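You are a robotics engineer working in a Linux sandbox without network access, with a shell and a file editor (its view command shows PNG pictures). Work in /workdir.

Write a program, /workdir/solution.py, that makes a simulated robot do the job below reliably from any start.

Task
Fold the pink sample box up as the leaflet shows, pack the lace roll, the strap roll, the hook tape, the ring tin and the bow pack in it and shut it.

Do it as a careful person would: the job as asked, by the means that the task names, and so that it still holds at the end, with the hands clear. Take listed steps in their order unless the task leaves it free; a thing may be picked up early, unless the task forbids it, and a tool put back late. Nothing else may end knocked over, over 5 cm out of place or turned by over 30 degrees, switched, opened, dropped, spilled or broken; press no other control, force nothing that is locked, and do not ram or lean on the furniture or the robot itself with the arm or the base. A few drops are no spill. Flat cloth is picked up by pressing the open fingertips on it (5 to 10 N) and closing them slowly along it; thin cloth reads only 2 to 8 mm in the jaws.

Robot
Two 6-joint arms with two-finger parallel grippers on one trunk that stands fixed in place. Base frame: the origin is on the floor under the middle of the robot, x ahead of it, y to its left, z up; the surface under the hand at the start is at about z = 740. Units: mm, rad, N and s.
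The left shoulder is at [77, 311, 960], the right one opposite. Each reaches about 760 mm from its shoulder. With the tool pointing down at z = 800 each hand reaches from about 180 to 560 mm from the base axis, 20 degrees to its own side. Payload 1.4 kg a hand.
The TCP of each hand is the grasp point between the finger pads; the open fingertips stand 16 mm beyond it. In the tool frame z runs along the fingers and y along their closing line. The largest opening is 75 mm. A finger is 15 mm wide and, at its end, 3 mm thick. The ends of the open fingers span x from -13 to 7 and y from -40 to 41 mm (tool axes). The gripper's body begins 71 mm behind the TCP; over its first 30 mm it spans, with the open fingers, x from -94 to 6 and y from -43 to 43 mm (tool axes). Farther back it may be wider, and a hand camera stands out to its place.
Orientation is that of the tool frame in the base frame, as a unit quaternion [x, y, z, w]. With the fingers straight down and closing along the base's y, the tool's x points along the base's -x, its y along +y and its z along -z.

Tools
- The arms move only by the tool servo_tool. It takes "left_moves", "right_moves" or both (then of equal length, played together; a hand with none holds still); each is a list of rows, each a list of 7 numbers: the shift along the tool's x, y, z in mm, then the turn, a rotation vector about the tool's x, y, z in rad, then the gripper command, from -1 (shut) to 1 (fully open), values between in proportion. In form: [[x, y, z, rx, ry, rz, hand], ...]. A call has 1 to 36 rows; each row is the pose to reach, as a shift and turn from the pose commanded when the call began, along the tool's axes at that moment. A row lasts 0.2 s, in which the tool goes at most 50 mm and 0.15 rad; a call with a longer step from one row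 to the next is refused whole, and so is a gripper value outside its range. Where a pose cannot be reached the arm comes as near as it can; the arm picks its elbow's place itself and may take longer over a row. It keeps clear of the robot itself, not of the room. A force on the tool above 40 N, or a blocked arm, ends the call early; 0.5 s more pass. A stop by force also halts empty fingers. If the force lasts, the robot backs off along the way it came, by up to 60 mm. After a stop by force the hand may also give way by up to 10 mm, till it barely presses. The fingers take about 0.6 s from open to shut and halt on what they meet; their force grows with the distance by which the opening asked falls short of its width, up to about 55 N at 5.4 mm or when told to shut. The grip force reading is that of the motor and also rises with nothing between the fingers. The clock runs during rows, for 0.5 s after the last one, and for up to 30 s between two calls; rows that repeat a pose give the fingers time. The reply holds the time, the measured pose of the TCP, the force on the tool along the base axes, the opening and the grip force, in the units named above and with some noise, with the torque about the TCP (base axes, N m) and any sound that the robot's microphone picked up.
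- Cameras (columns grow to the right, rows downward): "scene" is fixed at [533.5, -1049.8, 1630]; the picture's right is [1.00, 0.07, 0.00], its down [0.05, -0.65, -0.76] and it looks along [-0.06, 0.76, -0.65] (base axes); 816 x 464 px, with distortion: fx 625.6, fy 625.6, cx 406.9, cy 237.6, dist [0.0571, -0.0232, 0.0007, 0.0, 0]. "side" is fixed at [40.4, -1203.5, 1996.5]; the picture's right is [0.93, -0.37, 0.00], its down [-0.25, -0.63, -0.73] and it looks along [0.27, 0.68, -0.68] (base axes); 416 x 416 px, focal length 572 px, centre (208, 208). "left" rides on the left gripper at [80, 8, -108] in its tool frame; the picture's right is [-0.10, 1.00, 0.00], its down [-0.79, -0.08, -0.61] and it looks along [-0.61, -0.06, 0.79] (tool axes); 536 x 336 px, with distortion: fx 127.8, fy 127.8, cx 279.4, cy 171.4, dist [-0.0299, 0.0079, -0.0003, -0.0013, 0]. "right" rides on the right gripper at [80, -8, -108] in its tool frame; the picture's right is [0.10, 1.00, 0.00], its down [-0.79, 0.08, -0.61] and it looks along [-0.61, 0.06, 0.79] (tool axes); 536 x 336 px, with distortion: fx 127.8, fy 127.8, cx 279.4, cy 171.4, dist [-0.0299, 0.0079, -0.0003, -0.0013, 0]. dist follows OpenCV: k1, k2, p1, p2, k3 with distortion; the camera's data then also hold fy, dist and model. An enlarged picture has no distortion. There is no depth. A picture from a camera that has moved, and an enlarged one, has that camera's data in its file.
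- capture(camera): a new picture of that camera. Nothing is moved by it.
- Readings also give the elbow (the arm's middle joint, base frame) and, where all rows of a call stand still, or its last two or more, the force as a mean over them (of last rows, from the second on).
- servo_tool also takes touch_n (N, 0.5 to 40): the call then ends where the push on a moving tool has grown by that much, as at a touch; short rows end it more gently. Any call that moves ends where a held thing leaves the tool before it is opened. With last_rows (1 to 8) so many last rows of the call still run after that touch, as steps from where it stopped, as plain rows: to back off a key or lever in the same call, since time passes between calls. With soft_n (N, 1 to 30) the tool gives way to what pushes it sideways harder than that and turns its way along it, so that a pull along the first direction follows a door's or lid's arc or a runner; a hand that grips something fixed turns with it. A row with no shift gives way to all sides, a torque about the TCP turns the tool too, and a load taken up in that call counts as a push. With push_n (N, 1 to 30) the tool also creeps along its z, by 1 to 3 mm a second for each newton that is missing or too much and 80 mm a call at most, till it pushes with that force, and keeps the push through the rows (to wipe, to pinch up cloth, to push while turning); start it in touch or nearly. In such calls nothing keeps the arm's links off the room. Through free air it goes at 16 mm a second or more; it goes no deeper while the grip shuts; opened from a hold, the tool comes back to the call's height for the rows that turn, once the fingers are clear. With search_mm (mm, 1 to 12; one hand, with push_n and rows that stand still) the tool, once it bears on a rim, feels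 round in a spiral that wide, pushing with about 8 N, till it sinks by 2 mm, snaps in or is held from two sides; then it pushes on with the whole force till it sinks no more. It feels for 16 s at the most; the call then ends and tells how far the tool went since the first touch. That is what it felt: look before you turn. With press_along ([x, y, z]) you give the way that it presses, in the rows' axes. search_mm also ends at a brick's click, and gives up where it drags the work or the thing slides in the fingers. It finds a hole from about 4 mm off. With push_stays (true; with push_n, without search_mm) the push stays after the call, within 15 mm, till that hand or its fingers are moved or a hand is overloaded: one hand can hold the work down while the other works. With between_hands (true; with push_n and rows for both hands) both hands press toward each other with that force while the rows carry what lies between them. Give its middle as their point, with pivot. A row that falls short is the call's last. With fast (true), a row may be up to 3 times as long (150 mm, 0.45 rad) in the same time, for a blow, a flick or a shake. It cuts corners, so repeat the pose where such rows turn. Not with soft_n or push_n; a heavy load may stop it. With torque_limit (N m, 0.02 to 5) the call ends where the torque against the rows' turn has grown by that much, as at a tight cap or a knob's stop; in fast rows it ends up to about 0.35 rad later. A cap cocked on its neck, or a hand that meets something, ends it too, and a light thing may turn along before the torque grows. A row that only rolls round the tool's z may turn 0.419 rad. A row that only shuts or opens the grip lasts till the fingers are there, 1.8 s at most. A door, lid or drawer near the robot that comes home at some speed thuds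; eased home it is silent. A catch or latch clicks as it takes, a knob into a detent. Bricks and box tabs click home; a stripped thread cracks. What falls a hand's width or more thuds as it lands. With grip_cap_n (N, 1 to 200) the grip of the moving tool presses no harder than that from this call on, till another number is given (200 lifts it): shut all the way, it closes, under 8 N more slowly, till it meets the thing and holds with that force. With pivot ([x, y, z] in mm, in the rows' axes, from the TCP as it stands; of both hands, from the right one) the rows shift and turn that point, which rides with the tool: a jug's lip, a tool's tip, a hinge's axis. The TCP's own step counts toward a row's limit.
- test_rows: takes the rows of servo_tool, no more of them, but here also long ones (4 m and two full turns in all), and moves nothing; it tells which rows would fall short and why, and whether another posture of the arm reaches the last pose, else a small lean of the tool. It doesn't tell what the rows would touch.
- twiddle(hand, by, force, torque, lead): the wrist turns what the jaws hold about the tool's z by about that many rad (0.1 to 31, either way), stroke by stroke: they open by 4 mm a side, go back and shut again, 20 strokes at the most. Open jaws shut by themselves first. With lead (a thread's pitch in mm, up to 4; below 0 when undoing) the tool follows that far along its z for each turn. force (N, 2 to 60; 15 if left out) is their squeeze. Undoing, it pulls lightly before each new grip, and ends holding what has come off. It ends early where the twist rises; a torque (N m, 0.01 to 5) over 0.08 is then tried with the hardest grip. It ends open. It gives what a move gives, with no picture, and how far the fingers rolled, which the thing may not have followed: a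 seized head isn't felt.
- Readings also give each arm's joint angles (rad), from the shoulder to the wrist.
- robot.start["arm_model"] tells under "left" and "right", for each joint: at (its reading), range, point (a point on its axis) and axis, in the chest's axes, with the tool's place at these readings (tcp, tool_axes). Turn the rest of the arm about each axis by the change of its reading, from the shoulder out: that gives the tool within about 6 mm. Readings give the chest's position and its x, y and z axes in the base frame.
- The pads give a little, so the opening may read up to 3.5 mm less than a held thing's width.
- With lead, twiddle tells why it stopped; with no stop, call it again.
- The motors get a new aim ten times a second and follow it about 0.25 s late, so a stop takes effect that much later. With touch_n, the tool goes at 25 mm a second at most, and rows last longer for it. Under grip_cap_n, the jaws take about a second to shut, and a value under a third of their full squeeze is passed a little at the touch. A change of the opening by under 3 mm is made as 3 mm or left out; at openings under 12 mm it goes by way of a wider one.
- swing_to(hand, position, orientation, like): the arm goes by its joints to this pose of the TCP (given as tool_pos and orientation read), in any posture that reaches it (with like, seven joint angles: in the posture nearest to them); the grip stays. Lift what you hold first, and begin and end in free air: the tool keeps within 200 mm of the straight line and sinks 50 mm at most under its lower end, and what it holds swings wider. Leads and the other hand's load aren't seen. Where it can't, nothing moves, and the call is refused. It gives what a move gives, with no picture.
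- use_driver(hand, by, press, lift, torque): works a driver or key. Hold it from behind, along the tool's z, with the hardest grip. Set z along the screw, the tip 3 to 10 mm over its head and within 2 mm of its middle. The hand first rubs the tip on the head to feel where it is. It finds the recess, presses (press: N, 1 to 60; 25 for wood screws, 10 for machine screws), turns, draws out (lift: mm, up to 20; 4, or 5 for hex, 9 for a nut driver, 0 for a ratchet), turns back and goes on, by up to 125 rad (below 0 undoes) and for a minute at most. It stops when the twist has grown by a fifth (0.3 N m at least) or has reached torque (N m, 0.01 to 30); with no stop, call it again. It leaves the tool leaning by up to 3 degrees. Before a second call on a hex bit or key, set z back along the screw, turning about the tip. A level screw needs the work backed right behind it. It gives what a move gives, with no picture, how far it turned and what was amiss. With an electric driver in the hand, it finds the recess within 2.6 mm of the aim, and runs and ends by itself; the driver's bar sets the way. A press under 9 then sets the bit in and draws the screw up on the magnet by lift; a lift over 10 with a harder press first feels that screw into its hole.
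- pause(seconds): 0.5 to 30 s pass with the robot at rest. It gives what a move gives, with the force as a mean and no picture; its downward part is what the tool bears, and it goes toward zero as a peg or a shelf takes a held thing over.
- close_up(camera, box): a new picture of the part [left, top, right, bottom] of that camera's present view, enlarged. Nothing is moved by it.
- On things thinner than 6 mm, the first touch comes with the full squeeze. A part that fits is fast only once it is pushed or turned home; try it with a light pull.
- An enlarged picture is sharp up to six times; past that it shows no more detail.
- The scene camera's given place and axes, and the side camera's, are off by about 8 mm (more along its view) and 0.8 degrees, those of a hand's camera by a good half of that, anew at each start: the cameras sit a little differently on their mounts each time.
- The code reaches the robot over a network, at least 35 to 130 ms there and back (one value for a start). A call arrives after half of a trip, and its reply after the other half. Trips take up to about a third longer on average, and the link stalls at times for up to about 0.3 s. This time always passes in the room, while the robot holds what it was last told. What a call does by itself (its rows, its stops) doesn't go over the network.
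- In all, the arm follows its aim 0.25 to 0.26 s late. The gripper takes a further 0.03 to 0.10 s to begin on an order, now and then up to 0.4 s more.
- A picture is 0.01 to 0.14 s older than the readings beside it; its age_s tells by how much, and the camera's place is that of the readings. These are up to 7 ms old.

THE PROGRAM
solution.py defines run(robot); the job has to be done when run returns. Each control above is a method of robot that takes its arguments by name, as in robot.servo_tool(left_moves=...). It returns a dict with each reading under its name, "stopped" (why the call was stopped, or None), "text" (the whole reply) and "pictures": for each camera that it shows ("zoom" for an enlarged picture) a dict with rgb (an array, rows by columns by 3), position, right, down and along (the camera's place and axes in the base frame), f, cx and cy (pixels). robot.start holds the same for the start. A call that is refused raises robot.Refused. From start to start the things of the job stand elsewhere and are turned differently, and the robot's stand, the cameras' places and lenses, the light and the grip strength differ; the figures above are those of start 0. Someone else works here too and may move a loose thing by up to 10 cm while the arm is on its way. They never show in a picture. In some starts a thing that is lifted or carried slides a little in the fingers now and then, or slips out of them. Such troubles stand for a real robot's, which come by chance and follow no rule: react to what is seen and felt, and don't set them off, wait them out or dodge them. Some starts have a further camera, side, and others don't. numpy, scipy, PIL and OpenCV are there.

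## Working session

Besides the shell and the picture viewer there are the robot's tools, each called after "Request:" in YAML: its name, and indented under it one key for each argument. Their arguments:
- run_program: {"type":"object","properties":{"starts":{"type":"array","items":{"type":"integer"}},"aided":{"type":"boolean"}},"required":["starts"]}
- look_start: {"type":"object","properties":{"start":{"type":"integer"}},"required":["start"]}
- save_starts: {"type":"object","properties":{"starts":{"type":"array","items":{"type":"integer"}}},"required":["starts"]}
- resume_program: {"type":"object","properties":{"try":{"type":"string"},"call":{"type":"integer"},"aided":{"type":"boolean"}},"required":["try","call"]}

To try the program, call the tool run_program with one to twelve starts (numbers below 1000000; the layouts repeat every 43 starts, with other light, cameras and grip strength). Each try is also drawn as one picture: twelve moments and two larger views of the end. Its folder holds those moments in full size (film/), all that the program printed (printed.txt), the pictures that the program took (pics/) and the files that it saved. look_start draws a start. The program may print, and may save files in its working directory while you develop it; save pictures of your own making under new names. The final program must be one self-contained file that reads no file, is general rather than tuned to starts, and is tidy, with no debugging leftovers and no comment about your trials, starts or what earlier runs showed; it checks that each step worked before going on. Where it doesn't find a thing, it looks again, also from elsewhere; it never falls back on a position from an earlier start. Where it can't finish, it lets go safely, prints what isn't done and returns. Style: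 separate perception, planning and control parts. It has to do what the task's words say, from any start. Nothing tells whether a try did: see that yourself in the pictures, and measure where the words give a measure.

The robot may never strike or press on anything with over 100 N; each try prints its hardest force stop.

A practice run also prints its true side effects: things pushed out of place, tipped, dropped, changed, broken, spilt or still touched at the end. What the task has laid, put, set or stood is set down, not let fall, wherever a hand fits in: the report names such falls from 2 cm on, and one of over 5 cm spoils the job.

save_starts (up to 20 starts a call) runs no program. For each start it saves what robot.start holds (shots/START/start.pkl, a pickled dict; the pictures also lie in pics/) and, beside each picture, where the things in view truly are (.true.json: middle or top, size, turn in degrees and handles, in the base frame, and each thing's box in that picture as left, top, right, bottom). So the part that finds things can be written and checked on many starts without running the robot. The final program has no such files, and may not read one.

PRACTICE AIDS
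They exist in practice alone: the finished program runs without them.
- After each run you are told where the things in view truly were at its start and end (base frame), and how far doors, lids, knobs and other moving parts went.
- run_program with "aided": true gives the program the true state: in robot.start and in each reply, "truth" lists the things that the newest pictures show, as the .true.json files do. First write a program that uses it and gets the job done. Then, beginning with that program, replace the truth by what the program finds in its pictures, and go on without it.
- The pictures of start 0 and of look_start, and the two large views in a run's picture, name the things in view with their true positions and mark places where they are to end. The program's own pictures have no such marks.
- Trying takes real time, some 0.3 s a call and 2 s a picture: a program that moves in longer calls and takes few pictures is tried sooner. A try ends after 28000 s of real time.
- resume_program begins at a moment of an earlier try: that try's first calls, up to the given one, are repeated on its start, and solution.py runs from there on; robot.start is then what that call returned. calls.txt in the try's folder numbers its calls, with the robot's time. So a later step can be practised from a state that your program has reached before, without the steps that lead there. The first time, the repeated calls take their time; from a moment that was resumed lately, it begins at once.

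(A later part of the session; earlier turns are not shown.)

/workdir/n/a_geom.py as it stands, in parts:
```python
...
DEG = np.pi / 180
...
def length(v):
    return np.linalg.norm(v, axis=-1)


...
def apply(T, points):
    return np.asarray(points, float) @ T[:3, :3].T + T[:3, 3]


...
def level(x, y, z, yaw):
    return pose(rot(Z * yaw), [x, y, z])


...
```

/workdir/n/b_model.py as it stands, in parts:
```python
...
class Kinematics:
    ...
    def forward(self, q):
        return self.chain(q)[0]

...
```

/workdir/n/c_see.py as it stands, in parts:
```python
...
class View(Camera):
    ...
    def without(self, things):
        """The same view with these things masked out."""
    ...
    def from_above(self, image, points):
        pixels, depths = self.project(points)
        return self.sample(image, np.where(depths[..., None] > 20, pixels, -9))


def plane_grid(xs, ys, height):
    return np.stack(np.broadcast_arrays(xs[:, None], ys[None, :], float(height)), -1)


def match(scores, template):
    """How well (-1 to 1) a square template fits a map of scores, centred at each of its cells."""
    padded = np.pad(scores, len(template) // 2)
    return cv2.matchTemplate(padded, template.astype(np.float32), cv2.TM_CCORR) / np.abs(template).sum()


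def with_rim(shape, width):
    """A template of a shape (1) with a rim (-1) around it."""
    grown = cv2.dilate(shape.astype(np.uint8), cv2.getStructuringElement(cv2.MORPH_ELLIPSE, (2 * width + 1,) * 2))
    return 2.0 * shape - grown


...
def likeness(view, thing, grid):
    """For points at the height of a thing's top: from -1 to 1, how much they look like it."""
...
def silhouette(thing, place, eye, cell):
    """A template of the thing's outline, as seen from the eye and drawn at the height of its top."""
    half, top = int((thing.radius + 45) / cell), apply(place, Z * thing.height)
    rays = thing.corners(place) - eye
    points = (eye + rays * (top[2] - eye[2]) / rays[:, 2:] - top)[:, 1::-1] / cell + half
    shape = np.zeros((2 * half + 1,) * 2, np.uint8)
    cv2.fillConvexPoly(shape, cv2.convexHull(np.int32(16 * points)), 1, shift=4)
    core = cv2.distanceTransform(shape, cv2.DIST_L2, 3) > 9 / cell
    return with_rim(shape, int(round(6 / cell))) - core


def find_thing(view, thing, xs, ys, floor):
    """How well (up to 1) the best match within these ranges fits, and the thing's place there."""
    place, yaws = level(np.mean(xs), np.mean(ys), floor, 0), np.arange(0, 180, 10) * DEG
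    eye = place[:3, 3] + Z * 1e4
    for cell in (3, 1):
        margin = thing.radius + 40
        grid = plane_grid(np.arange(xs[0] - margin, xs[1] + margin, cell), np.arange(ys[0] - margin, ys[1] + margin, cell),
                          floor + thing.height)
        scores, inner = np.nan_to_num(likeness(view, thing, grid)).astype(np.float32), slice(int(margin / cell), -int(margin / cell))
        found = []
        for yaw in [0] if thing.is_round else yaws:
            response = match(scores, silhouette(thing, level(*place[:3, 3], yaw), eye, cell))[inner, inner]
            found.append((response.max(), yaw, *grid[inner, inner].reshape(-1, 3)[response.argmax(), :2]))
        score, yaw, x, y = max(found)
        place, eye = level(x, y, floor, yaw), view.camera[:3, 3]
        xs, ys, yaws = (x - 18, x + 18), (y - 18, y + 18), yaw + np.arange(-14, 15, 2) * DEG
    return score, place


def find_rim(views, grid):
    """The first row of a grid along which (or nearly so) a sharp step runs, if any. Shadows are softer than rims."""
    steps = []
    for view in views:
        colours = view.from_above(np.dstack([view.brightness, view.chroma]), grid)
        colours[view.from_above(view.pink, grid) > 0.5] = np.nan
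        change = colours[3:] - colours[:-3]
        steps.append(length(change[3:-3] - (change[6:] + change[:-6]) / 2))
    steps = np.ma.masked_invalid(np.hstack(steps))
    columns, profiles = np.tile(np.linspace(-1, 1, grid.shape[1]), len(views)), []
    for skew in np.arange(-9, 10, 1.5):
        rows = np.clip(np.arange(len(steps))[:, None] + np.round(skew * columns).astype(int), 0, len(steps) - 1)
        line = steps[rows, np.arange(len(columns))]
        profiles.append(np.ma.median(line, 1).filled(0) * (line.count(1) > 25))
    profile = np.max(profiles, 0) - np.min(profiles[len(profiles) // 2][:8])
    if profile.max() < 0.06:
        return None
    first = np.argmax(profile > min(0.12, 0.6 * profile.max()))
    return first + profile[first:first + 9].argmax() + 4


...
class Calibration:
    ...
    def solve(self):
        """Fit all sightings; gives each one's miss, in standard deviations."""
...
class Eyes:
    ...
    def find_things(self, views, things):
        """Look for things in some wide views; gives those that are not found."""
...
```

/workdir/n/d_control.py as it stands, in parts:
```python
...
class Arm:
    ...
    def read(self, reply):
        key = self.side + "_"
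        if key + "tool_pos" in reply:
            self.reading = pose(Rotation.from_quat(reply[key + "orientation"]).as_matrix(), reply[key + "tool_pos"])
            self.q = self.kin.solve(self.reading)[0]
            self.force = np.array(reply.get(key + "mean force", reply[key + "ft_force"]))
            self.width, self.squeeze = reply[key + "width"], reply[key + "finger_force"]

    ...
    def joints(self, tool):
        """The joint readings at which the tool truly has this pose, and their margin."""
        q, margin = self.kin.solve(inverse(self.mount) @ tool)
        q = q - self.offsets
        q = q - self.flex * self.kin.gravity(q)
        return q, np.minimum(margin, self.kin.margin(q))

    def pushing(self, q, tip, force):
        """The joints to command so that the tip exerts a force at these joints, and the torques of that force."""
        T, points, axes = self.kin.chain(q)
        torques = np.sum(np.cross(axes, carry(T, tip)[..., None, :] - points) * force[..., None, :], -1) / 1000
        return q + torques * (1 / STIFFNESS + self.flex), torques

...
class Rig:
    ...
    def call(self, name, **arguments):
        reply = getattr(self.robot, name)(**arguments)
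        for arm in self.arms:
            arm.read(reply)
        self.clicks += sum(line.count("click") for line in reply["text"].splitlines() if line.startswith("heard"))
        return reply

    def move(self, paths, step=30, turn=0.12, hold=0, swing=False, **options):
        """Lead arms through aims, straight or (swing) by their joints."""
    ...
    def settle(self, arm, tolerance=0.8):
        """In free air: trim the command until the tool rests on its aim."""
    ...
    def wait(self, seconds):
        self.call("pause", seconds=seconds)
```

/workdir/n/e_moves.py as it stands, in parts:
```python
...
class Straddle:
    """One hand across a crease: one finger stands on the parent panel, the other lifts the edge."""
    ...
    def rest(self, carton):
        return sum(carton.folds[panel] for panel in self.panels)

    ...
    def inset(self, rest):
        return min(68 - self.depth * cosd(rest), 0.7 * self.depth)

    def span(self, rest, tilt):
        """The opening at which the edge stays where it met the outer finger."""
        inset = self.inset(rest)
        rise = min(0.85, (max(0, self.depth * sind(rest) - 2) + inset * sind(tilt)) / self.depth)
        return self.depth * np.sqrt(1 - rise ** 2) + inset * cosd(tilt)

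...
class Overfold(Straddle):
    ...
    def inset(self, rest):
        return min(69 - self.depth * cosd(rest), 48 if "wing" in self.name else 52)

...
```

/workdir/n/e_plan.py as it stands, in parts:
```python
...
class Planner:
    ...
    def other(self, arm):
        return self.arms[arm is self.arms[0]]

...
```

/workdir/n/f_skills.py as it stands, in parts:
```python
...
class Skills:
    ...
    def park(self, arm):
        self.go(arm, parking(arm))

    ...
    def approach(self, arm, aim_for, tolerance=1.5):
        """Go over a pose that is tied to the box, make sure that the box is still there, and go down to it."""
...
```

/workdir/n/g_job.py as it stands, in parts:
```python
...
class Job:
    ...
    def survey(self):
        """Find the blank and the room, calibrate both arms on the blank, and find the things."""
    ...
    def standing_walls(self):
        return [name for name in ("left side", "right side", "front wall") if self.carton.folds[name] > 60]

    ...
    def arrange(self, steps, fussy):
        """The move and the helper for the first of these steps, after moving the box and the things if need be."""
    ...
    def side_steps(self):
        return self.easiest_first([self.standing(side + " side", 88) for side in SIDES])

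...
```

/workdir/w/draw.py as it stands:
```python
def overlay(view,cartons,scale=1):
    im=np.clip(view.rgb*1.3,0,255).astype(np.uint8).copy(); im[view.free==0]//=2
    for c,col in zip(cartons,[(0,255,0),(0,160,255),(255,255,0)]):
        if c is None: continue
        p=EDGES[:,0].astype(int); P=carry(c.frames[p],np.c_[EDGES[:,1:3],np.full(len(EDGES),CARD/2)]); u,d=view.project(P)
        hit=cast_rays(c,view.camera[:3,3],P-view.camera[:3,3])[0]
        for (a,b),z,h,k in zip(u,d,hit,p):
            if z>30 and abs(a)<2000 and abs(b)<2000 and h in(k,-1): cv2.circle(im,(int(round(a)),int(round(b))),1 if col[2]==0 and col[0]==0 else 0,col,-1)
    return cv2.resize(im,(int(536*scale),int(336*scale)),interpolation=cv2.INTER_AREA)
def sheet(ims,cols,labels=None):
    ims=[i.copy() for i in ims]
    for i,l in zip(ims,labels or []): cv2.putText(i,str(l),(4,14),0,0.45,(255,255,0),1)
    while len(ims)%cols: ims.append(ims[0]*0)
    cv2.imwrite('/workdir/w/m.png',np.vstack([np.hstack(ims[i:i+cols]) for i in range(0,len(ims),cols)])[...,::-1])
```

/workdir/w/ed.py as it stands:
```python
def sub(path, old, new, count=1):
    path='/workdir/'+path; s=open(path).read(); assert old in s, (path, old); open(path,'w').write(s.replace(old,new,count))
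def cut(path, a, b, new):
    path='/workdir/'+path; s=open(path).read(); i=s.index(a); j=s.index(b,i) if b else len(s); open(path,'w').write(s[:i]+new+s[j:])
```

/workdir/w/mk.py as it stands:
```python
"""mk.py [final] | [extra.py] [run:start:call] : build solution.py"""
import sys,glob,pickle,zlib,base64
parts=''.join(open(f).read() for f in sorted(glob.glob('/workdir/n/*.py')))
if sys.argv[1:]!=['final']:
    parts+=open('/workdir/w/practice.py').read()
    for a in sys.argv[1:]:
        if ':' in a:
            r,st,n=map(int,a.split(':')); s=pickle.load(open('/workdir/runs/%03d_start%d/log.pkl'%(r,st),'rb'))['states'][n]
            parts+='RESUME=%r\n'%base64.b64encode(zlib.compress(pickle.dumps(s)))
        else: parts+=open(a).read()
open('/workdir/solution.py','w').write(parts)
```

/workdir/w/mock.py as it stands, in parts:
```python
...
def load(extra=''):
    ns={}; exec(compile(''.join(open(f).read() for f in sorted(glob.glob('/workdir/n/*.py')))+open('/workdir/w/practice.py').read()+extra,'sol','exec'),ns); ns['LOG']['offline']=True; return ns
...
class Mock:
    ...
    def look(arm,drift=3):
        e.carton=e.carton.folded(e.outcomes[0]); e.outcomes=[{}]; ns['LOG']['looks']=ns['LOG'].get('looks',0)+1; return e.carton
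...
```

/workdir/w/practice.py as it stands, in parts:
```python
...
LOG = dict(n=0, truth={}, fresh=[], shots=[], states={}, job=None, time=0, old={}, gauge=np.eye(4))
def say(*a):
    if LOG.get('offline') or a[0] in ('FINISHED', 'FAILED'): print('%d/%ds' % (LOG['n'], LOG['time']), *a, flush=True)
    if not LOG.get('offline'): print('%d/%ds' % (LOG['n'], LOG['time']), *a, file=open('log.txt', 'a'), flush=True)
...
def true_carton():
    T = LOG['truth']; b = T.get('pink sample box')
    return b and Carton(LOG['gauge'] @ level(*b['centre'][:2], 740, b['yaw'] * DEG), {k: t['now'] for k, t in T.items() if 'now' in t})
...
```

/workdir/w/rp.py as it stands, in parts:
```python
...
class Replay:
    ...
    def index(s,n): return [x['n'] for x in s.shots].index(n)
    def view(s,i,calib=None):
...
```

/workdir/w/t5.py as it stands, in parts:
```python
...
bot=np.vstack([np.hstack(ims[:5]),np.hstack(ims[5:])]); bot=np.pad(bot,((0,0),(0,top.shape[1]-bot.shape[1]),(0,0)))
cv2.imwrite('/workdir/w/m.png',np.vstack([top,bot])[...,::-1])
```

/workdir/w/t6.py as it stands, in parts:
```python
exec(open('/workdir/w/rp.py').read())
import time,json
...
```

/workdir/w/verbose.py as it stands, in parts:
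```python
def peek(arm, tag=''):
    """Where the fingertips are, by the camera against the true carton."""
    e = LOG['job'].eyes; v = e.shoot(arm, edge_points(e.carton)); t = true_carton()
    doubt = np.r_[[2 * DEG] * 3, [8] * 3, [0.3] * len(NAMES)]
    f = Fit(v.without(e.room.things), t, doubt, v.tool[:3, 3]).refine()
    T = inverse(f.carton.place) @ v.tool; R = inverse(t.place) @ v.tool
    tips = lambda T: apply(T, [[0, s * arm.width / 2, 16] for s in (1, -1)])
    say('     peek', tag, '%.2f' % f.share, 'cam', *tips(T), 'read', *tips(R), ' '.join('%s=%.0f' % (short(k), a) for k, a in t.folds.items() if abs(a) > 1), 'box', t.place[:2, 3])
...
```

```bash
cd /workdir; cut -c1-190 runs/059_start8/log.txt
```

```text
66/0s == state: finding the blank and the things
69/121s  see l  0.89/138/0.06 (427 172 17)  | err [-0.8  1.3  0.2] -0.1  0.1s
71/124s     mv l tip [-78.6   0.4  10.7] aim [-78.5  -0.   11.8] rot [ 0.2 -0.1 -0.2] F [-0.  1.  2.] w 75.0/0 ask 75
72/125s     mv l tip [-79.2   1.1  10.7] aim [-78.5  -0.   11.8] rot [0.1 0.3 0.3] F [-1.  1.  0.] w 75.0/0 ask 75
73/126s     mv l tip [-78.6   0.2  12.1] aim [-78.5  -0.   11.8] rot [-0.1 -0.1 -0. ] F [-0.  0. -1.] w 75.0/0 ask 75
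74/128s     mv l tip [-76.9  -2.5   4.1] aim [-78.5  -0.    2.8] rot [-0.7  0.2 -0.1] F [ 2. -1. 22.] w 75.0/0 ask 75
75/128s      peek  0.98 cam [-79.9   0.3   2.6] [-154.9    0.    -0.2] read [-84.1   1.6  -1. ] [-159.1    1.8   -2.4]  box [428.5 171.4]
76/130s     mv l tip [-76.9  -2.8   4.7] aim [-78.5  -0.    2.8] rot [-0.4  0.1  0. ] F [-0. -1. 23.] w 64.0/11 ask 18
77/130s      peek  0.98 cam [-82.3   0.6   2.2] [-146.2    0.5   -0.2] read [-84.6   1.9  -0.3] [-148.6    2.    -1.8]  box [427.5 170.4]
78/132s     mv l tip [-75.3  -1.1   0.9] aim [-78.5  -0.    2.8] rot [-0.7 -0.6 -0.4] F [ 1.  3. 20.] w 40.7/0 ask 18
79/132s      peek  0.62 cam [-81.3   1.3   3.1] [-117.8    1.5   21. ] read [-81.1   0.5   0.3] [-117.7    1.2   18.1]  box [426.5 170.4]
80/134s     mv l tip [-83.   -1.    4.9] aim [-78.5  -0.    2.8] rot [-0.4  1.   0.1] F [ 1. -1. 21.] w 74.1/0 ask 75
81/134s      peek  0.84 cam [-82.   -0.2   3.4] [-147.5   -0.3   38.1] read [-80.9   0.6   0.3] [-146.5    1.    34.7]  box [426.5 170.4]
82/137s     mv l tip [-78.2  -0.1  34.5] aim [-78.5  -0.1  32.8] rot [-0.1  0.1 -0.2] F [ 1. -2. -0.] w 75.0/0 ask 75
83/137s  see l  0.89/92/0.03 (426 170 17)  | err [0.  0.5 0.3] -0.4 ls:+2 0.1s
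84/138s     mv l tip [-79.   -0.   15.3] aim [-78.5  -0.   13.8] rot [-0.3 -0.1 -0.2] F [0. 0. 1.] w 75.0/0 ask 75
85/139s     mv l tip [-78.8   0.9  13.5] aim [-78.5  -0.   13.8] rot [0.  0.2 0.1] F [-1.  2.  1.] w 75.0/0 ask 75
86/140s     mv l tip [-78.6   0.5  14. ] aim [-78.5  -0.   13.8] rot [ 0.2 -0.1  0.1] F [ 1.  0. -0.] w 75.0/0 ask 75
87/143s     mv l tip [-76.4  -2.8   5.2] aim [-78.5  -0.    2.8] rot [-0.8  1.1 -0.3] F [ 6. -1. 25.] w 74.1/0 ask 75
88/143s      peek  0.99 cam [-78.5  -0.2   3.3] [-152.5   -0.2   -0.8] read [-83.9   0.6   0.2] [-158.     1.5   -2.5]  box [426.5 170.4]
89/145s     mv l tip [-80.3  -2.3   4.2] aim [-78.5  -0.    2.8] rot [-0.4  1.6 -0.1] F [ 2. -0. 24.] w 64.0/7 ask 18
90/145s      peek  0.99 cam [-82.1  -0.    2.5] [-146.    -0.1   -0.4] read [-86.    1.4  -0.7] [-150.     1.9   -2.6]  box [423.5 169.4]
91/147s     mv l tip [-77.7  -0.1   1.7] aim [-78.5  -0.    2.8] rot [-0.2  0.2 -0.1] F [-2.  1. 20.] w 45.1/0 ask 18
92/147s      peek  0.67 cam [-80.7  -0.    3.1] [-120.9    0.1   23.7] read [-80.    0.5   0.3] [-120.3    1.    20.7] ls=6 box [423.5 169.4]
93/149s     mv l tip [-84.7  -0.8   5. ] aim [-78.5  -0.    2.8] rot [-0.2  1.6  0.1] F [ 1. -0. 21.] w 74.1/0 ask 75
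94/149s      peek  0.83 cam [-81.9   0.5   3.2] [-147.4    0.3   38. ] read [-79.8   0.5   0.6] [-145.1    1.1   35.7] ls=6 box [422.6 168.4]
95/152s     mv l tip [-77.5  -1.1  33.9] aim [-78.5  -0.   32.8] rot [ 0.3 -0.2 -0. ] F [ 0.  0. -1.] w 75.0/0 ask 75
96/152s  see l  0.86/87/0.03 (422 168 17) ls=5 | err [0.4 0.5 0.3] -0.5  0.1s
96/152s FINISHED
96/152s == state: finding the blank and the things
```

```bash
cd /workdir; cat > w/y2.py <<'E'

def alpha(arm, name):
    LOG['job'].rig.call('close_up', camera=arm.side, box=[150, 40, 410, 200]); return LOG['truth'][name]['now']
def main(job):
    job.survey()
    steps = job.side_steps()
    grip = job.arrange(steps, 0)[0]; arm = grip.arm; sk = job.skills; rig = job.rig
    sk.park(job.rig.other(arm))
    sk.approach(arm, lambda carton: grip.stand(carton, 0, grip.inset(grip.rest(carton)), 30, 75, ask=75), 3)
    for cap, ask, rows, press, dip in ((11, 18, 3, 22, 3), (11, 0, 3, 22, 3), (14, 0, 3, 22, 3), (17, 0, 3, 22, 3), (14, 0, 1, 22, 3), (14, 0, 8, 22, 3), (17, 0, 3, 28, 3), (20, 0, 3, 28, 3)):
        carton = sk.carton; inset = grip.inset(0)
        def stand(tilt, width, press=press, ask=None, height=0): return grip.stand(carton, tilt, inset, height, width, press, ask)
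        rig.move({arm: [stand(-dip, 75, 0, 75, 6 + dip)]}, step=15, hold=1); rig.settle(arm)
        rig.move({arm: [stand(-dip, 75, 0), stand(-dip, 75)]}, step=10, hold=1)
        rig.move({arm: [stand(-dip, grip.span(0, 0), ask=ask)]}, hold=4, grip_cap_n=cap)
        out = ['%.1f/%.0f' % (arm.width, arm.squeeze)]
        slack = arm.width - grip.span(0, 0)
        if slack > -14:
            rig.move({arm: [stand(t, grip.span(0, t) + slack) for t in np.linspace(-dip, 7, rows + 1)[1:]]}, step=30)
            for k in range(4):
                out.append('| %.1f %.1f/%.0f' % (alpha(arm, grip.name), arm.width, arm.squeeze))
                if k == 0: peek(arm)
                rig.wait(1)
        say('EXP', cap, ask, rows, press, dip, *out)
        rig.move({arm: [stand(7, 75, ask=75)] * 3}, step=8)
        rig.move({arm: [stand(7, 75, 0), stand(0, 75, 0, height=30)]}, step=22, turn=0.1, hold=1)
        sk.look(arm, 6)
E
python3 w/mk.py w/verbose.py w/y2.py 57:8:66
```

```text
(no output)
```

Request:
resume_program:
  try: "057_start8"
  call: 66
  aided: true

```text
start 8: the program ran to its end; ended at 275 s after 147 calls; force stops 0; side effects: none; picture: runs/060_start8/film.png
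truly, at the start (base frame, mm): pink sample box middle [437.0, 170.0, 741.0], turned 17.0 degrees; lace roll middle [688.0, 434.0, 752.0], turned 0.0 degrees; pink sample box inside top [436.0, 172.0, 743.0], turned 17.0 degrees; strap roll middle [524.0, 506.0, 749.0], turned -83.0 degrees; hook tape middle [338.0, -212.0, 754.0], turned -118.0 degrees; ring tin middle [365.0, -137.0, 750.0], turned -81.0 degrees; bow pack middle [412.0, -317.0, 751.0], turned -5.0 degrees; pink sample box left back ear middle [288.0, 232.0, 741.0], turned to 0.0 degrees (shut 90.0, open 0.0); pink sample box left side middle [318.0, 133.0, 741.0], turned to 0.0 degrees (shut 90.0, open 0.0); pink sample box back wall middle [406.0, 270.0, 741.0], turned to -0.0 degrees (shut 90.0, open 0.0); pink sample box left front ear middle [350.0, 31.0, 741.0], turned to -0.0 degrees (shut 90.0, open 0.0); pink sample box left lid wing middle [266.0, 333.0, 741.0], turned to 0.0 degrees (shut 90.0, open 0.0); pink sample box lid middle [376.0, 364.0, 741.0], turned to -0.0 degrees (shut 90.0, open 0.0); pink sample box front wall middle [468.0, 71.0, 741.0], turned to -0.0 degrees (shut 90.0, open 0.0); pink sample box right back ear middle [524.0, 306.0, 741.0], turned to 0.0 degrees (shut 90.0, open 0.0); pink sample box wall top middle [476.0, 46.0, 741.0], turned to -0.0 degrees (shut 90.0, open 0.0)
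truly, at the end (base frame, mm): pink sample box middle [418.0, 162.0, 742.0], turned 16.0 degrees; lace roll middle [688.0, 434.0, 752.0], turned 0.0 degrees; pink sample box inside top [417.0, 163.0, 743.0], turned 16.0 degrees; strap roll middle [524.0, 506.0, 749.0], turned -83.0 degrees; hook tape middle [338.0, -212.0, 754.0], turned -118.0 degrees; ring tin middle [365.0, -137.0, 750.0], turned -81.0 degrees; bow pack middle [412.0, -317.0, 751.0], turned -5.0 degrees; pink sample box left side middle [299.0, 127.0, 742.0], turned to 0.2 degrees (shut 90.0, open 0.0); pink sample box left back ear middle [270.0, 227.0, 742.0], turned to 0.0 degrees (shut 90.0, open 0.0); pink sample box left front ear middle [328.0, 25.0, 742.0], turned to 0.0 degrees (shut 90.0, open 0.0); pink sample box back wall middle [389.0, 262.0, 742.0], turned to -0.0 degrees (shut 90.0, open 0.0); pink sample box front wall middle [447.0, 61.0, 742.0], turned to 0.1 degrees (shut 90.0, open 0.0); pink sample box wall top middle [454.0, 37.0, 742.0], turned to -0.0 degrees (shut 90.0, open 0.0); pink sample box inner wall middle [461.0, 12.0, 742.0], turned to -0.0 degrees (shut 90.0, open 0.0); pink sample box left lid wing middle [251.0, 328.0, 742.0], turned to 0.0 degrees (shut 90.0, open 0.0); pink sample box lid middle [361.0, 357.0, 742.0], turned to 0.0 degrees (shut 90.0, open 0.0)
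truly, parts that move: pink sample box left back ear turns from 90 (shut) to 0 (open) degrees: 0 at the start, 0 to 0.1 on the way, 0 at the end; pink sample box left side turns from 90 (shut) to 0 (open) degrees: 0 at the start, 0 to 14.4 on the way, 0.2 at the end; pink sample box back wall turns from 90 (shut) to 0 (open) degrees: -0 at the start, -0 to -0 on the way, -0 at the end; pink sample box left front ear turns from 90 (shut) to 0 (open) degrees: -0 at the start, -0 to 0.1 on the way, 0 at the end; pink sample box left lid wing turns from 90 (shut) to 0 (open) degrees: 0 at the start, 0 to 0 on the way, 0 at the end; pink sample box lid turns from 90 (shut) to 0 (open) degrees: -0 at the start, -0 to -0 on the way, 0 at the end; pink sample box front wall turns from 90 (shut) to 0 (open) degrees: -0 at the start, -0 to 0.1 on the way, 0.1 at the end; pink sample box right back ear turns from 90 (shut) to 0 (open) degrees: 0 at the start, 0 to 0 on the way, 0 at the end
213/274s FINISHED
```

```bash
cd /workdir; grep -v ' see ' runs/060_start8/log.txt | cut -c1-190 | sed 's/read .*\] *ls/ls/'
```

```text
66/0s == state: finding the blank and the things
78/131s      peek  0.81 cam [-80.6   1.    2.5] [-144.9    1.    10.4] ls=14 box [426.5 170.4]
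85/138s EXP 11 18 3 22 3 65.3/11 | 14.0 64.7/7 | 14.0 64.7/8 | 14.0 64.7/7 | 14.0 64.7/7
95/149s      peek  0.93 cam [-81.6  -0.2   2.9] [-133.    -0.2    9.1] read [-82.6   0.1   0.6] [-133.8    0.5    7.2]  box [424.5 169.4]
102/156s EXP 11 0 3 22 3 65.1/9 | 0.0 51.7/0 | 0.0 24.9/1 | 0.0 0.0/11 | 0.0 0.0/11
111/166s      peek  0.85 cam [-79.3   0.5   2.3] [-144.8    0.4   10.2] ls=14 box [416.6 165.3]
118/173s EXP 14 0 3 22 3 66.7/15 | 14.3 66.0/12 | 14.3 66.0/11 | 14.3 66.0/11 | 14.3 65.8/11
128/183s      peek  0.87 cam [-80.    0.4   2.1] [-145.2    0.2    9.7] ls=14 box [415.6 165.3]
135/190s EXP 17 0 3 22 3 66.2/15 | 13.8 65.6/11 | 13.8 65.6/11 | 13.8 65.6/11 | 13.8 65.6/11
147/203s      peek  0.87 cam [-82.3  -0.6   2.2] [-145.1   -0.5   10.3] ls=14 box [413.6 164.3]
154/210s EXP 14 0 1 22 3 64.0/14 | 13.7 63.4/9 | 13.7 63.1/9 | 13.7 63.1/9 | 13.7 63.1/9
166/224s      peek  0.85 cam [-80.7   0.6   2.2] [-145.1    0.9   10.2] ls=14 box [411.6 163.2]
173/231s EXP 14 0 8 22 3 65.6/17 | 14.4 64.9/12 | 14.4 64.9/12 | 14.4 64.9/12 | 14.4 64.9/12
184/243s      peek  0.88 cam [-81.8   1.4   1.9] [-144.9    1.4   10. ] ls=14 box [410.6 163.2]
191/250s EXP 17 0 3 28 3 64.2/16 | 14.1 63.6/11 | 14.1 63.6/11 | 14.1 63.6/11 | 14.1 63.6/11
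203/264s      peek  0.89 cam [-80.6   0.3   2.1] [-144.8    0.     9.8] ls=14 box [409.6 162.2]
210/271s EXP 20 0 3 28 3 65.3/16 | 14.1 64.7/16 | 14.2 64.5/17 | 14.2 64.5/17 | 14.2 64.5/17
213/274s FINISHED
213/274s == state: finding the blank and the things
```

```bash
cd /workdir; sed -n 183,191p runs/057_start8/calls.txt;  sed -n 325,331p runs/057_start8/calls.txt; cat > w/t7.py <<'E'
exec(open('/workdir/w/rp.py').read())
R=Replay(57,8); v=R.view(R.index(325)); job=R.job; arm=job.arms[0]; c=job.carton
g=Straddle(arm,'right side',1,6,0); np.set_printoptions(precision=2)
print(arm.kin.range.T)
for t in (-5,0,10,20,27):
    a=g.stand(c,t,g.inset(0),0,g.span(0,max(t,0)),22); q,m=arm.joints(a.tool); o=arm.pushing(q,a.tip,a.force)[0]+arm.bias
    T=arm.kin.forward(o); print(t,q,'%.2f'%m,o,'%.2f'%arm.kin.solve(T)[1],T[:3,3],length(T[:3,3]-arm.kin.forward(q)[:3,3]).round(), length(apply(T,arm.kin.wrist)-[77,311,960]).round(), length(T[:3,3]-[77,311,960]).round())
print(arm.kin.links,arm.kin.crank)
E
OMP_NUM_THREADS=1 python3 w/t7.py; grep -rh "out of reach" runs/*/printed.txt | cut -c1-230 | sort | uniq -c | sort -rn | head
```

```text
183 289.8 s close_up
184 291.1 s servo_tool
185 292.3 s servo_tool
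186 293.5 s servo_tool
187 294.7 s servo_tool
188 297.1 s servo_tool
189 298.7 s servo_tool
190 300.5 s servo_tool
191 301.9 s servo_tool
325 482.0 s close_up
326 483.3 s servo_tool
327 484.5 s servo_tool
328 485.7 s servo_tool
329 486.9 s servo_tool
330 489.5 s servo_tool
331 490.7 s servo_tool
[[-2.58 -1.54  0.03 -1.54  0.03 -2.06]
 [ 3.02  2.06  3.05  1.54  3.11  2.06]]
-5 [ 0.28  1.4   0.46  1.38  1.62 -0.95] -0.01 [ 0.27  1.56  0.48  1.23  1.56 -0.93] -0.00 [523.07 204.73 671.25] 89.0 522.0 542.0
0 [ 0.3   1.23  0.8   1.14  1.67 -0.93] 0.37 [ 0.29  1.38  0.82  1.05  1.59 -0.9 ] 0.49 [510.29 204.25 676.85] 89.0 506.0 528.0
10 [ 0.33  1.04  1.16  0.83  1.78 -0.89] 0.68 [ 0.33  1.2   1.19  0.82  1.65 -0.85] 0.72 [484.13 203.92 684.48] 98.0 474.0 503.0
20 [ 0.38  0.91  1.42  0.57  1.89 -0.86] 0.94 [ 0.37  1.07  1.46  0.63  1.72 -0.8 ] 0.91 [459.03 204.51 687.14] 112.0 443.0 481.0
27 [ 0.41  0.85  1.57  0.39  1.98 -0.85] 1.12 [ 0.41  1.01  1.61  0.5   1.78 -0.78] 1.04 [443.68 205.28 686.16] 122.0 424.0 470.0
(np.float64(263.9601106227984), np.float64(252.26997443121917), np.float64(73.9759819787107)) -0.24034557853603855
      1 bending up the right side: a move ended early: out of reach; trying again
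      1 NOTE 8 ["right hand out of reach, approached as far as the arm can: row 18 (row 18: the arm would meet the robot's body; short by 23.0 mm and 0.0 rad)"]
      1 NOTE 79 ['left hand out of reach, approached as far as the arm can: row 23 (row 23: the arm would meet the other arm; short by 12.0 mm and 0.035 rad)']
      1 NOTE 76 ['right hand out of reach, approached as far as the arm can: row 5 (row 5: joint 4 at its end (1 is at the shoulder); short by 12.0 mm and 0.017 rad)']
      1 NOTE 65 ['right hand out of reach, approached as far as the arm can: row 1 (row 1: the arm would meet the other arm; short by 8.0 mm and 0.035 rad)']
      1 NOTE 62 ['right hand out of reach, approached as far as the arm can: row 1 (row 1: the arm would meet the other arm; short by 7.0 mm and 0.017 rad)']
      1 NOTE 60 ['right hand out of reach, approached as far as the arm can: row 1 (row 1: the arm would meet the other arm; short by 7.0 mm and 0.035 rad)']
      1 NOTE 58 ['right hand out of reach, approached as far as the arm can: row 1 (row 1: the arm would meet the other arm; short by 8.0 mm and 0.017 rad)']
      1 NOTE 56 ['right hand out of reach, approached as far as the arm can: row 1 (row 1: the arm would meet the other arm; short by 8.0 mm and 0.035 rad)']
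      1 NOTE 54 ['right hand out of reach, approached as far as the arm can: row 1 (row 1: the arm would meet the other arm; short by 10.0 mm and 0.017 rad)']
```

```bash
cd /workdir; cat > w/t7.py <<'E'
import pickle,numpy as np
np.set_printoptions(precision=1,suppress=True)
L=pickle.load(open('/workdir/runs/057_start8/log.pkl','rb'))
for s in L['shots']:
    if s['n'] in (5,201,284,325,342,351,360) or 335<s['n']<343:
        a=s['state']['arms'][0]; print(s['n'],s['side'],a['reading'][:3,3],a['commanded'][:3,3]-a['reading'][:3,3])
E
python3 w/t7.py
```

```text
5 left [ 302.6  229.2 1035.8] [ 0.6  0.  -2.2]
201 left [ 310.4  229.  1022.8] [-1.6 -1.1  8.1]
284 left [ 304.1  233.1 1010.9] [ 4.7 -5.2 20. ]
325 left [551.  207.5 786.6] [-16.4   5.3  -0.9]
341 left [305.3 235.7 961.5] [ 3.5 -7.8 69.4]
342 left [305.3 235.7 961.5] [ 3.5 -7.8 69.4]
351 left [398.4 275.5 961.4] [ 1.4 -6.  65.6]
360 left [398.9 149.7 936. ] [-0.6 -5.4 57. ]
```

```bash
cd /workdir; cat > w/t7.py <<'E'
exec(open('/workdir/w/rp.py').read())
ims=[]
def show(R,i,name):
    v=R.view(i); T=R.shots[-1]['truth'][name] if name not in LOG['truth'] else LOG['truth'][name]
    t=copy.copy([t for t in R.job.room.things if t.name==name][0]); P=apply(LOG['gauge'],T['centre']); t.place=level(*P[:2],R.job.room.height,0)
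    g=plane_grid(P[0]+np.arange(-70,70,1.),P[1]+np.arange(-70,70,1.),R.job.room.height+t.height)
    vv=v.without(o for o in R.job.room.things if o.name!=name)
    rgb=np.nan_to_num(vv.from_above(v.rgb,g),nan=255); l=np.nan_to_num(likeness(vv,t,g))
    s,p=find_thing(vv,t,(P[0]-12,P[0]+12),(P[1]-12,P[1]+12),R.job.room.height)
    im=np.vstack([np.clip(rgb*1.3,0,255),np.dstack([127+127*l]*3)]).astype(np.uint8).copy(); cv2.putText(im,'%d %.2f'%(R.shots[i]['n'],s),(2,12),0,0.45,(0,255,0),1); ims.append(im)
R=Replay(57,8)
for n in (7,16,202,212,304,370,371,374): show(R,R.index(n),'lace roll')
a=np.hstack(ims); ims=[]
R=Replay(57,3)
for n in (165,184,203,215): show(R,R.index(n),'strap roll')
for n in (145,161): show(R,R.index(n),'lace roll')
for n in (7,17): show(R,R.index(n),'strap roll')
cv2.imwrite('/workdir/w/m.png',np.vstack([a,np.hstack(ims)])[...,::-1])
E
OMP_NUM_THREADS=1 python3 w/t7.py
```

```text
Traceback (most recent call last):
  File "/workdir/w/t7.py", line 12, in <module>
    for n in (7,16,202,212,304,370,371,374): show(R,R.index(n),'lace roll')
                                                    ~~~~~~~^^^
  File "<string>", line 12, in index
ValueError: 7 is not in list
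```

View /workdir/w/m.png

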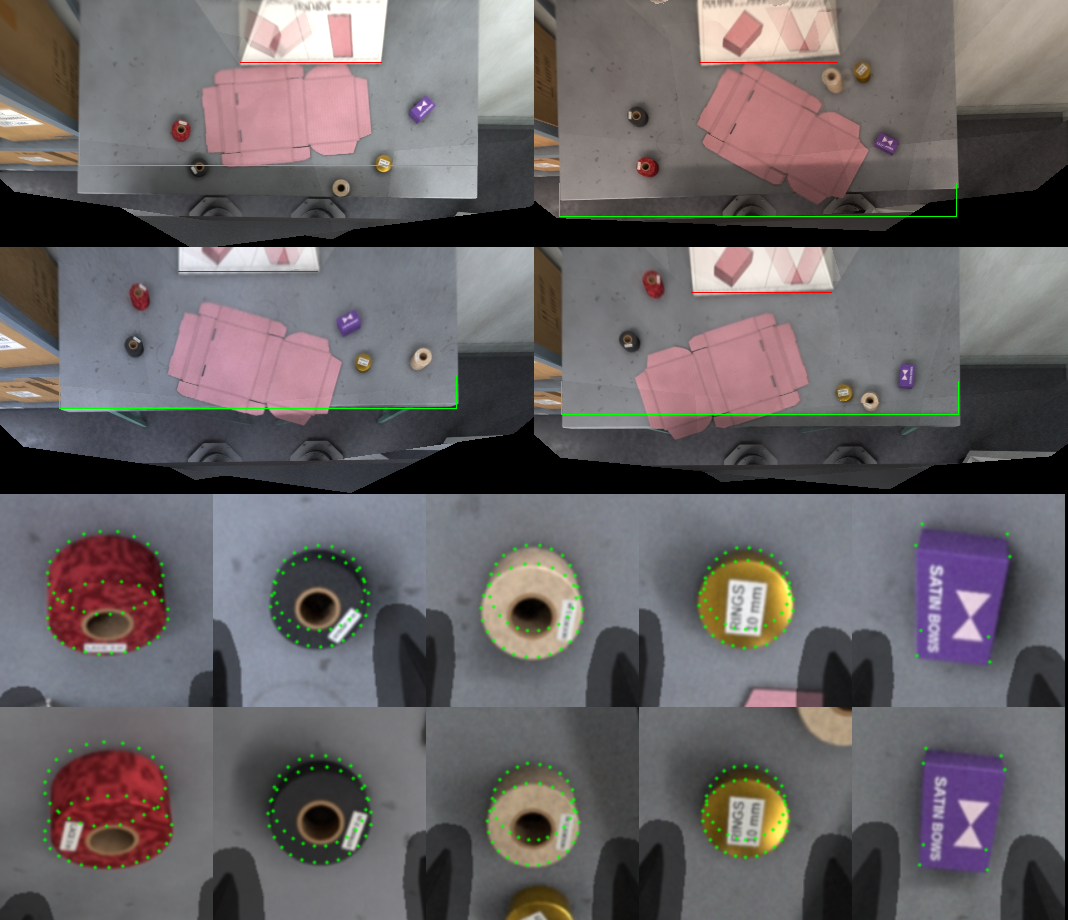

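```bash
cd /workdir; python3 - <<'E'
exec(open('/workdir/w/ed.py').read())
sub('w/t7.py',"for n in (7,16,202,212,304,370,371,374): show(R,R.index(n),'lace roll')","""I=[i for i,s in enumerate(R.shots) if s['side']=='left' and s['n']>330]; print([R.shots[i]['n'] for i in I])
for i in I[1:3]+I[4:6]+I[7:9]+I[10:12]: show(R,i,'lace roll')""")
sub('w/t7.py',"for n in (7,17): show(R,R.index(n),'strap roll')","for i in [i for i,s in enumerate(R.shots) if s['side']=='left' and s['n']>185][1:3]: show(R,i,'strap roll')")
E
OMP_NUM_THREADS=1 python3 w/t7.py
```

```text
[341, 342, 343, 350, 351, 352, 359, 360, 361, 368, 369, 370]
```

View /workdir/w/m.png

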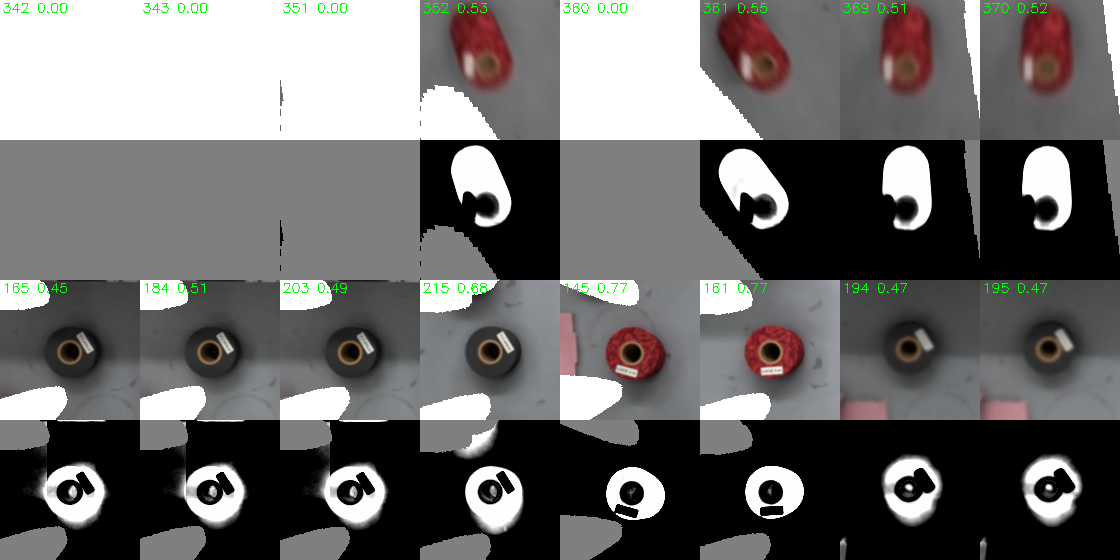

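```bash
cd /workdir; python3 - <<'E'
exec(open('/workdir/w/ed.py').read())
cut('n/c_see.py','def find_thing(view','def find_rim','''def find_thing(view, thing, xs, ys, floor):
    """How well (up to 1) the best match within these ranges fits, and the thing's place there."""
    place, yaws = level(np.mean(xs), np.mean(ys), floor, 0), np.arange(0, 180, 10) * DEG
    eye = place[:3, 3] + Z * 1e4
    for cell, reach in ((3, min(45, xs[1] - xs[0])), (3, 8), (1, 0)):
        margin = thing.radius + 60
        grid = plane_grid(np.arange(xs[0] - margin, xs[1] + margin, cell), np.arange(ys[0] - margin, ys[1] + margin, cell),
                          floor + thing.height)
        scores = cv2.morphologyEx(np.nan_to_num(likeness(view, thing, grid)).astype(np.float32), cv2.MORPH_CLOSE, disc(7 // cell))
        found, inner = [], slice(int(margin / cell), -int(margin / cell))
        for yaw in [0] if thing.is_round else yaws:
            response = match(scores, silhouette(thing, level(*place[:3, 3], yaw), eye, cell))[inner, inner]
            found.append((response.max(), yaw, *grid[inner, inner].reshape(-1, 3)[response.argmax(), :2]))
        score, yaw, x, y = max(found)
        place, eye = level(x, y, floor, yaw), view.camera[:3, 3]
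        xs, ys = (x - reach, x + reach), (y - reach, y + reach)
        if reach < 10:
            yaws = yaw + np.arange(-8, 9, 2) * DEG
    return score, place


''')
sub('n/c_see.py','''def with_rim(shape, width):
    """A template of a shape (1) with a rim (-1) around it."""
    grown = cv2.dilate(shape.astype(np.uint8), cv2.getStructuringElement(cv2.MORPH_ELLIPSE, (2 * width + 1,) * 2))
    return 2.0 * shape - grown
''','''def disc(radius):
    return cv2.getStructuringElement(cv2.MORPH_ELLIPSE, (2 * radius + 1,) * 2)


def with_rim(shape, width):
    """A template of a shape (1) with a rim (-1) around it."""
    return 2.0 * shape - cv2.dilate(shape.astype(np.uint8), disc(width))
''')
sub('n/c_see.py','int((thing.radius + 45) / cell)','int((thing.radius + 60) / cell)')
E
cat > w/t8.py <<'E'
exec(open('/workdir/w/rp.py').read())
import time
for run,start in [(56,3),(56,5),(56,8),(56,19),(57,0),(57,3),(57,8)]:
    R=Replay(run,start); last=R.shots[-1]['state']; truth=R.shots[[i for i,s in enumerate(R.shots) if s['n']<70][-1]]['truth']
    vs=[R.view(i,last) for i in (1,2,4,5,7,8,10,11)]; LOG['truth']=truth; R.eyes.carton=true_carton(); t0=time.process_time()
    for V in (vs[:4],vs):
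        R.eyes.find_things(V,R.job.room.things)
    print('   t %.1f'%(time.process_time()-t0))
E
OMP_NUM_THREADS=1 python3 w/t8.py | cut -c1-170; OMP_NUM_THREADS=1 python3 w/t7.py
```

```text
20/0s  things lace [ 1.5 -0.6] 0.62; strap [-2.6 -3.6] 0.59; hook tape - 0.29; ring [ 2.  -1.9] 0.80; bow [3.4 0.4] -1 0.85
20/0s  things lace [-1.5  0.4] 0.78; strap [-2.6 -3.6] 0.59; hook tape - 0.29; ring [ 2.  -1.9] 0.80; bow [1.4 0.4] -1 0.89
   t 2.8
20/0s  things lace [ 4.9 -2.2] 0.41; strap [ 2.3 -7.1] 0.65; hook [-1.9  0.8] 0.87; ring [ 1.1 -0.5] 0.63; bow [-0.6 -0.6] -1 0.79
20/0s  things lace [ 0.9 -0.2] 0.56; strap [ 0.3 -0.1] 0.80; hook [-3.9  0.8] 0.91; ring [-1.9  0.5] 0.74; bow [-2.6 -0.6] 1 0.84
   t 2.6
18/0s  things lace roll - 0.17; strap [ 2.  -3.3] 0.77; hook [-0.6  1.8] 0.91; ring [-0.2  3. ] 0.74; bow [-1.   1.8] -1 0.88
18/0s  things lace [ 0.2 -4.3] 0.56; strap [ 2.  -3.3] 0.77; hook [-0.6  1.8] 0.91; ring [-0.2  3. ] 0.74; bow [-3.   1.8] -1 0.91
   t 2.7
18/0s  things lace [ 0.2 -1.1] 0.71; strap [-361.3 -887.7] 0.51; hook [-2.3  1.5] 0.75; ring [0.9 0.9] 0.73; bow [0.3 0.3] 4 0.73
18/0s  things lace [-0.8  0.9] 0.77; strap [-3.3 -0.7] 0.79; hook [-0.3  3.5] 0.79; ring [0.9 0.9] 0.73; bow [-2.7 -2.7] 2 0.78
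   t 2.7
19/0s  things lace [0.  3.3] 0.60; strap [-1.2  0.5] 0.66; hook [3.1 2.2] 0.54; ring tin - 0.37; bow [ 4.7 -0.7] 3 0.67
19/0s  things lace [-2.   0.3] 0.66; strap [-5.2 -0.5] 0.71; hook [ 2.1 -0.8] 0.76; ring [ 4.5 -1.4] 0.68; bow [ 2.7 -0.7] 1 0.86
   t 2.7
19/0s  things lace [ 0.4 -0.3] 0.62; strap [-3.6 -3.3] 0.60; hook [2.3 0.6] 0.88; ring [ 3.1 -0.5] 0.80; bow [4.5 1.7] -1 0.86
19/0s  things lace [-2.6  0.7] 0.78; strap [-3.6 -3.3] 0.60; hook [2.3 0.6] 0.88; ring [ 3.1 -0.5] 0.80; bow [1.5 1.7] -1 0.90
   t 2.7
18/0s  things lace roll - 0.17; strap [ 1.1 -4.5] 0.77; hook [-0.6  1.7] 0.92; ring [-0.2  2.9] 0.73; bow [-0.1  0.7] -1 0.88
18/0s  things lace [-3.8 -4.5] 0.55; strap [ 1.1 -4.5] 0.77; hook [-0.6  1.7] 0.92; ring [-0.2  2.9] 0.73; bow [-2.1 -0.3] -1 0.90
   t 2.7
[341, 342, 343, 350, 351, 352, 359, 360, 361, 368, 369, 370]
```

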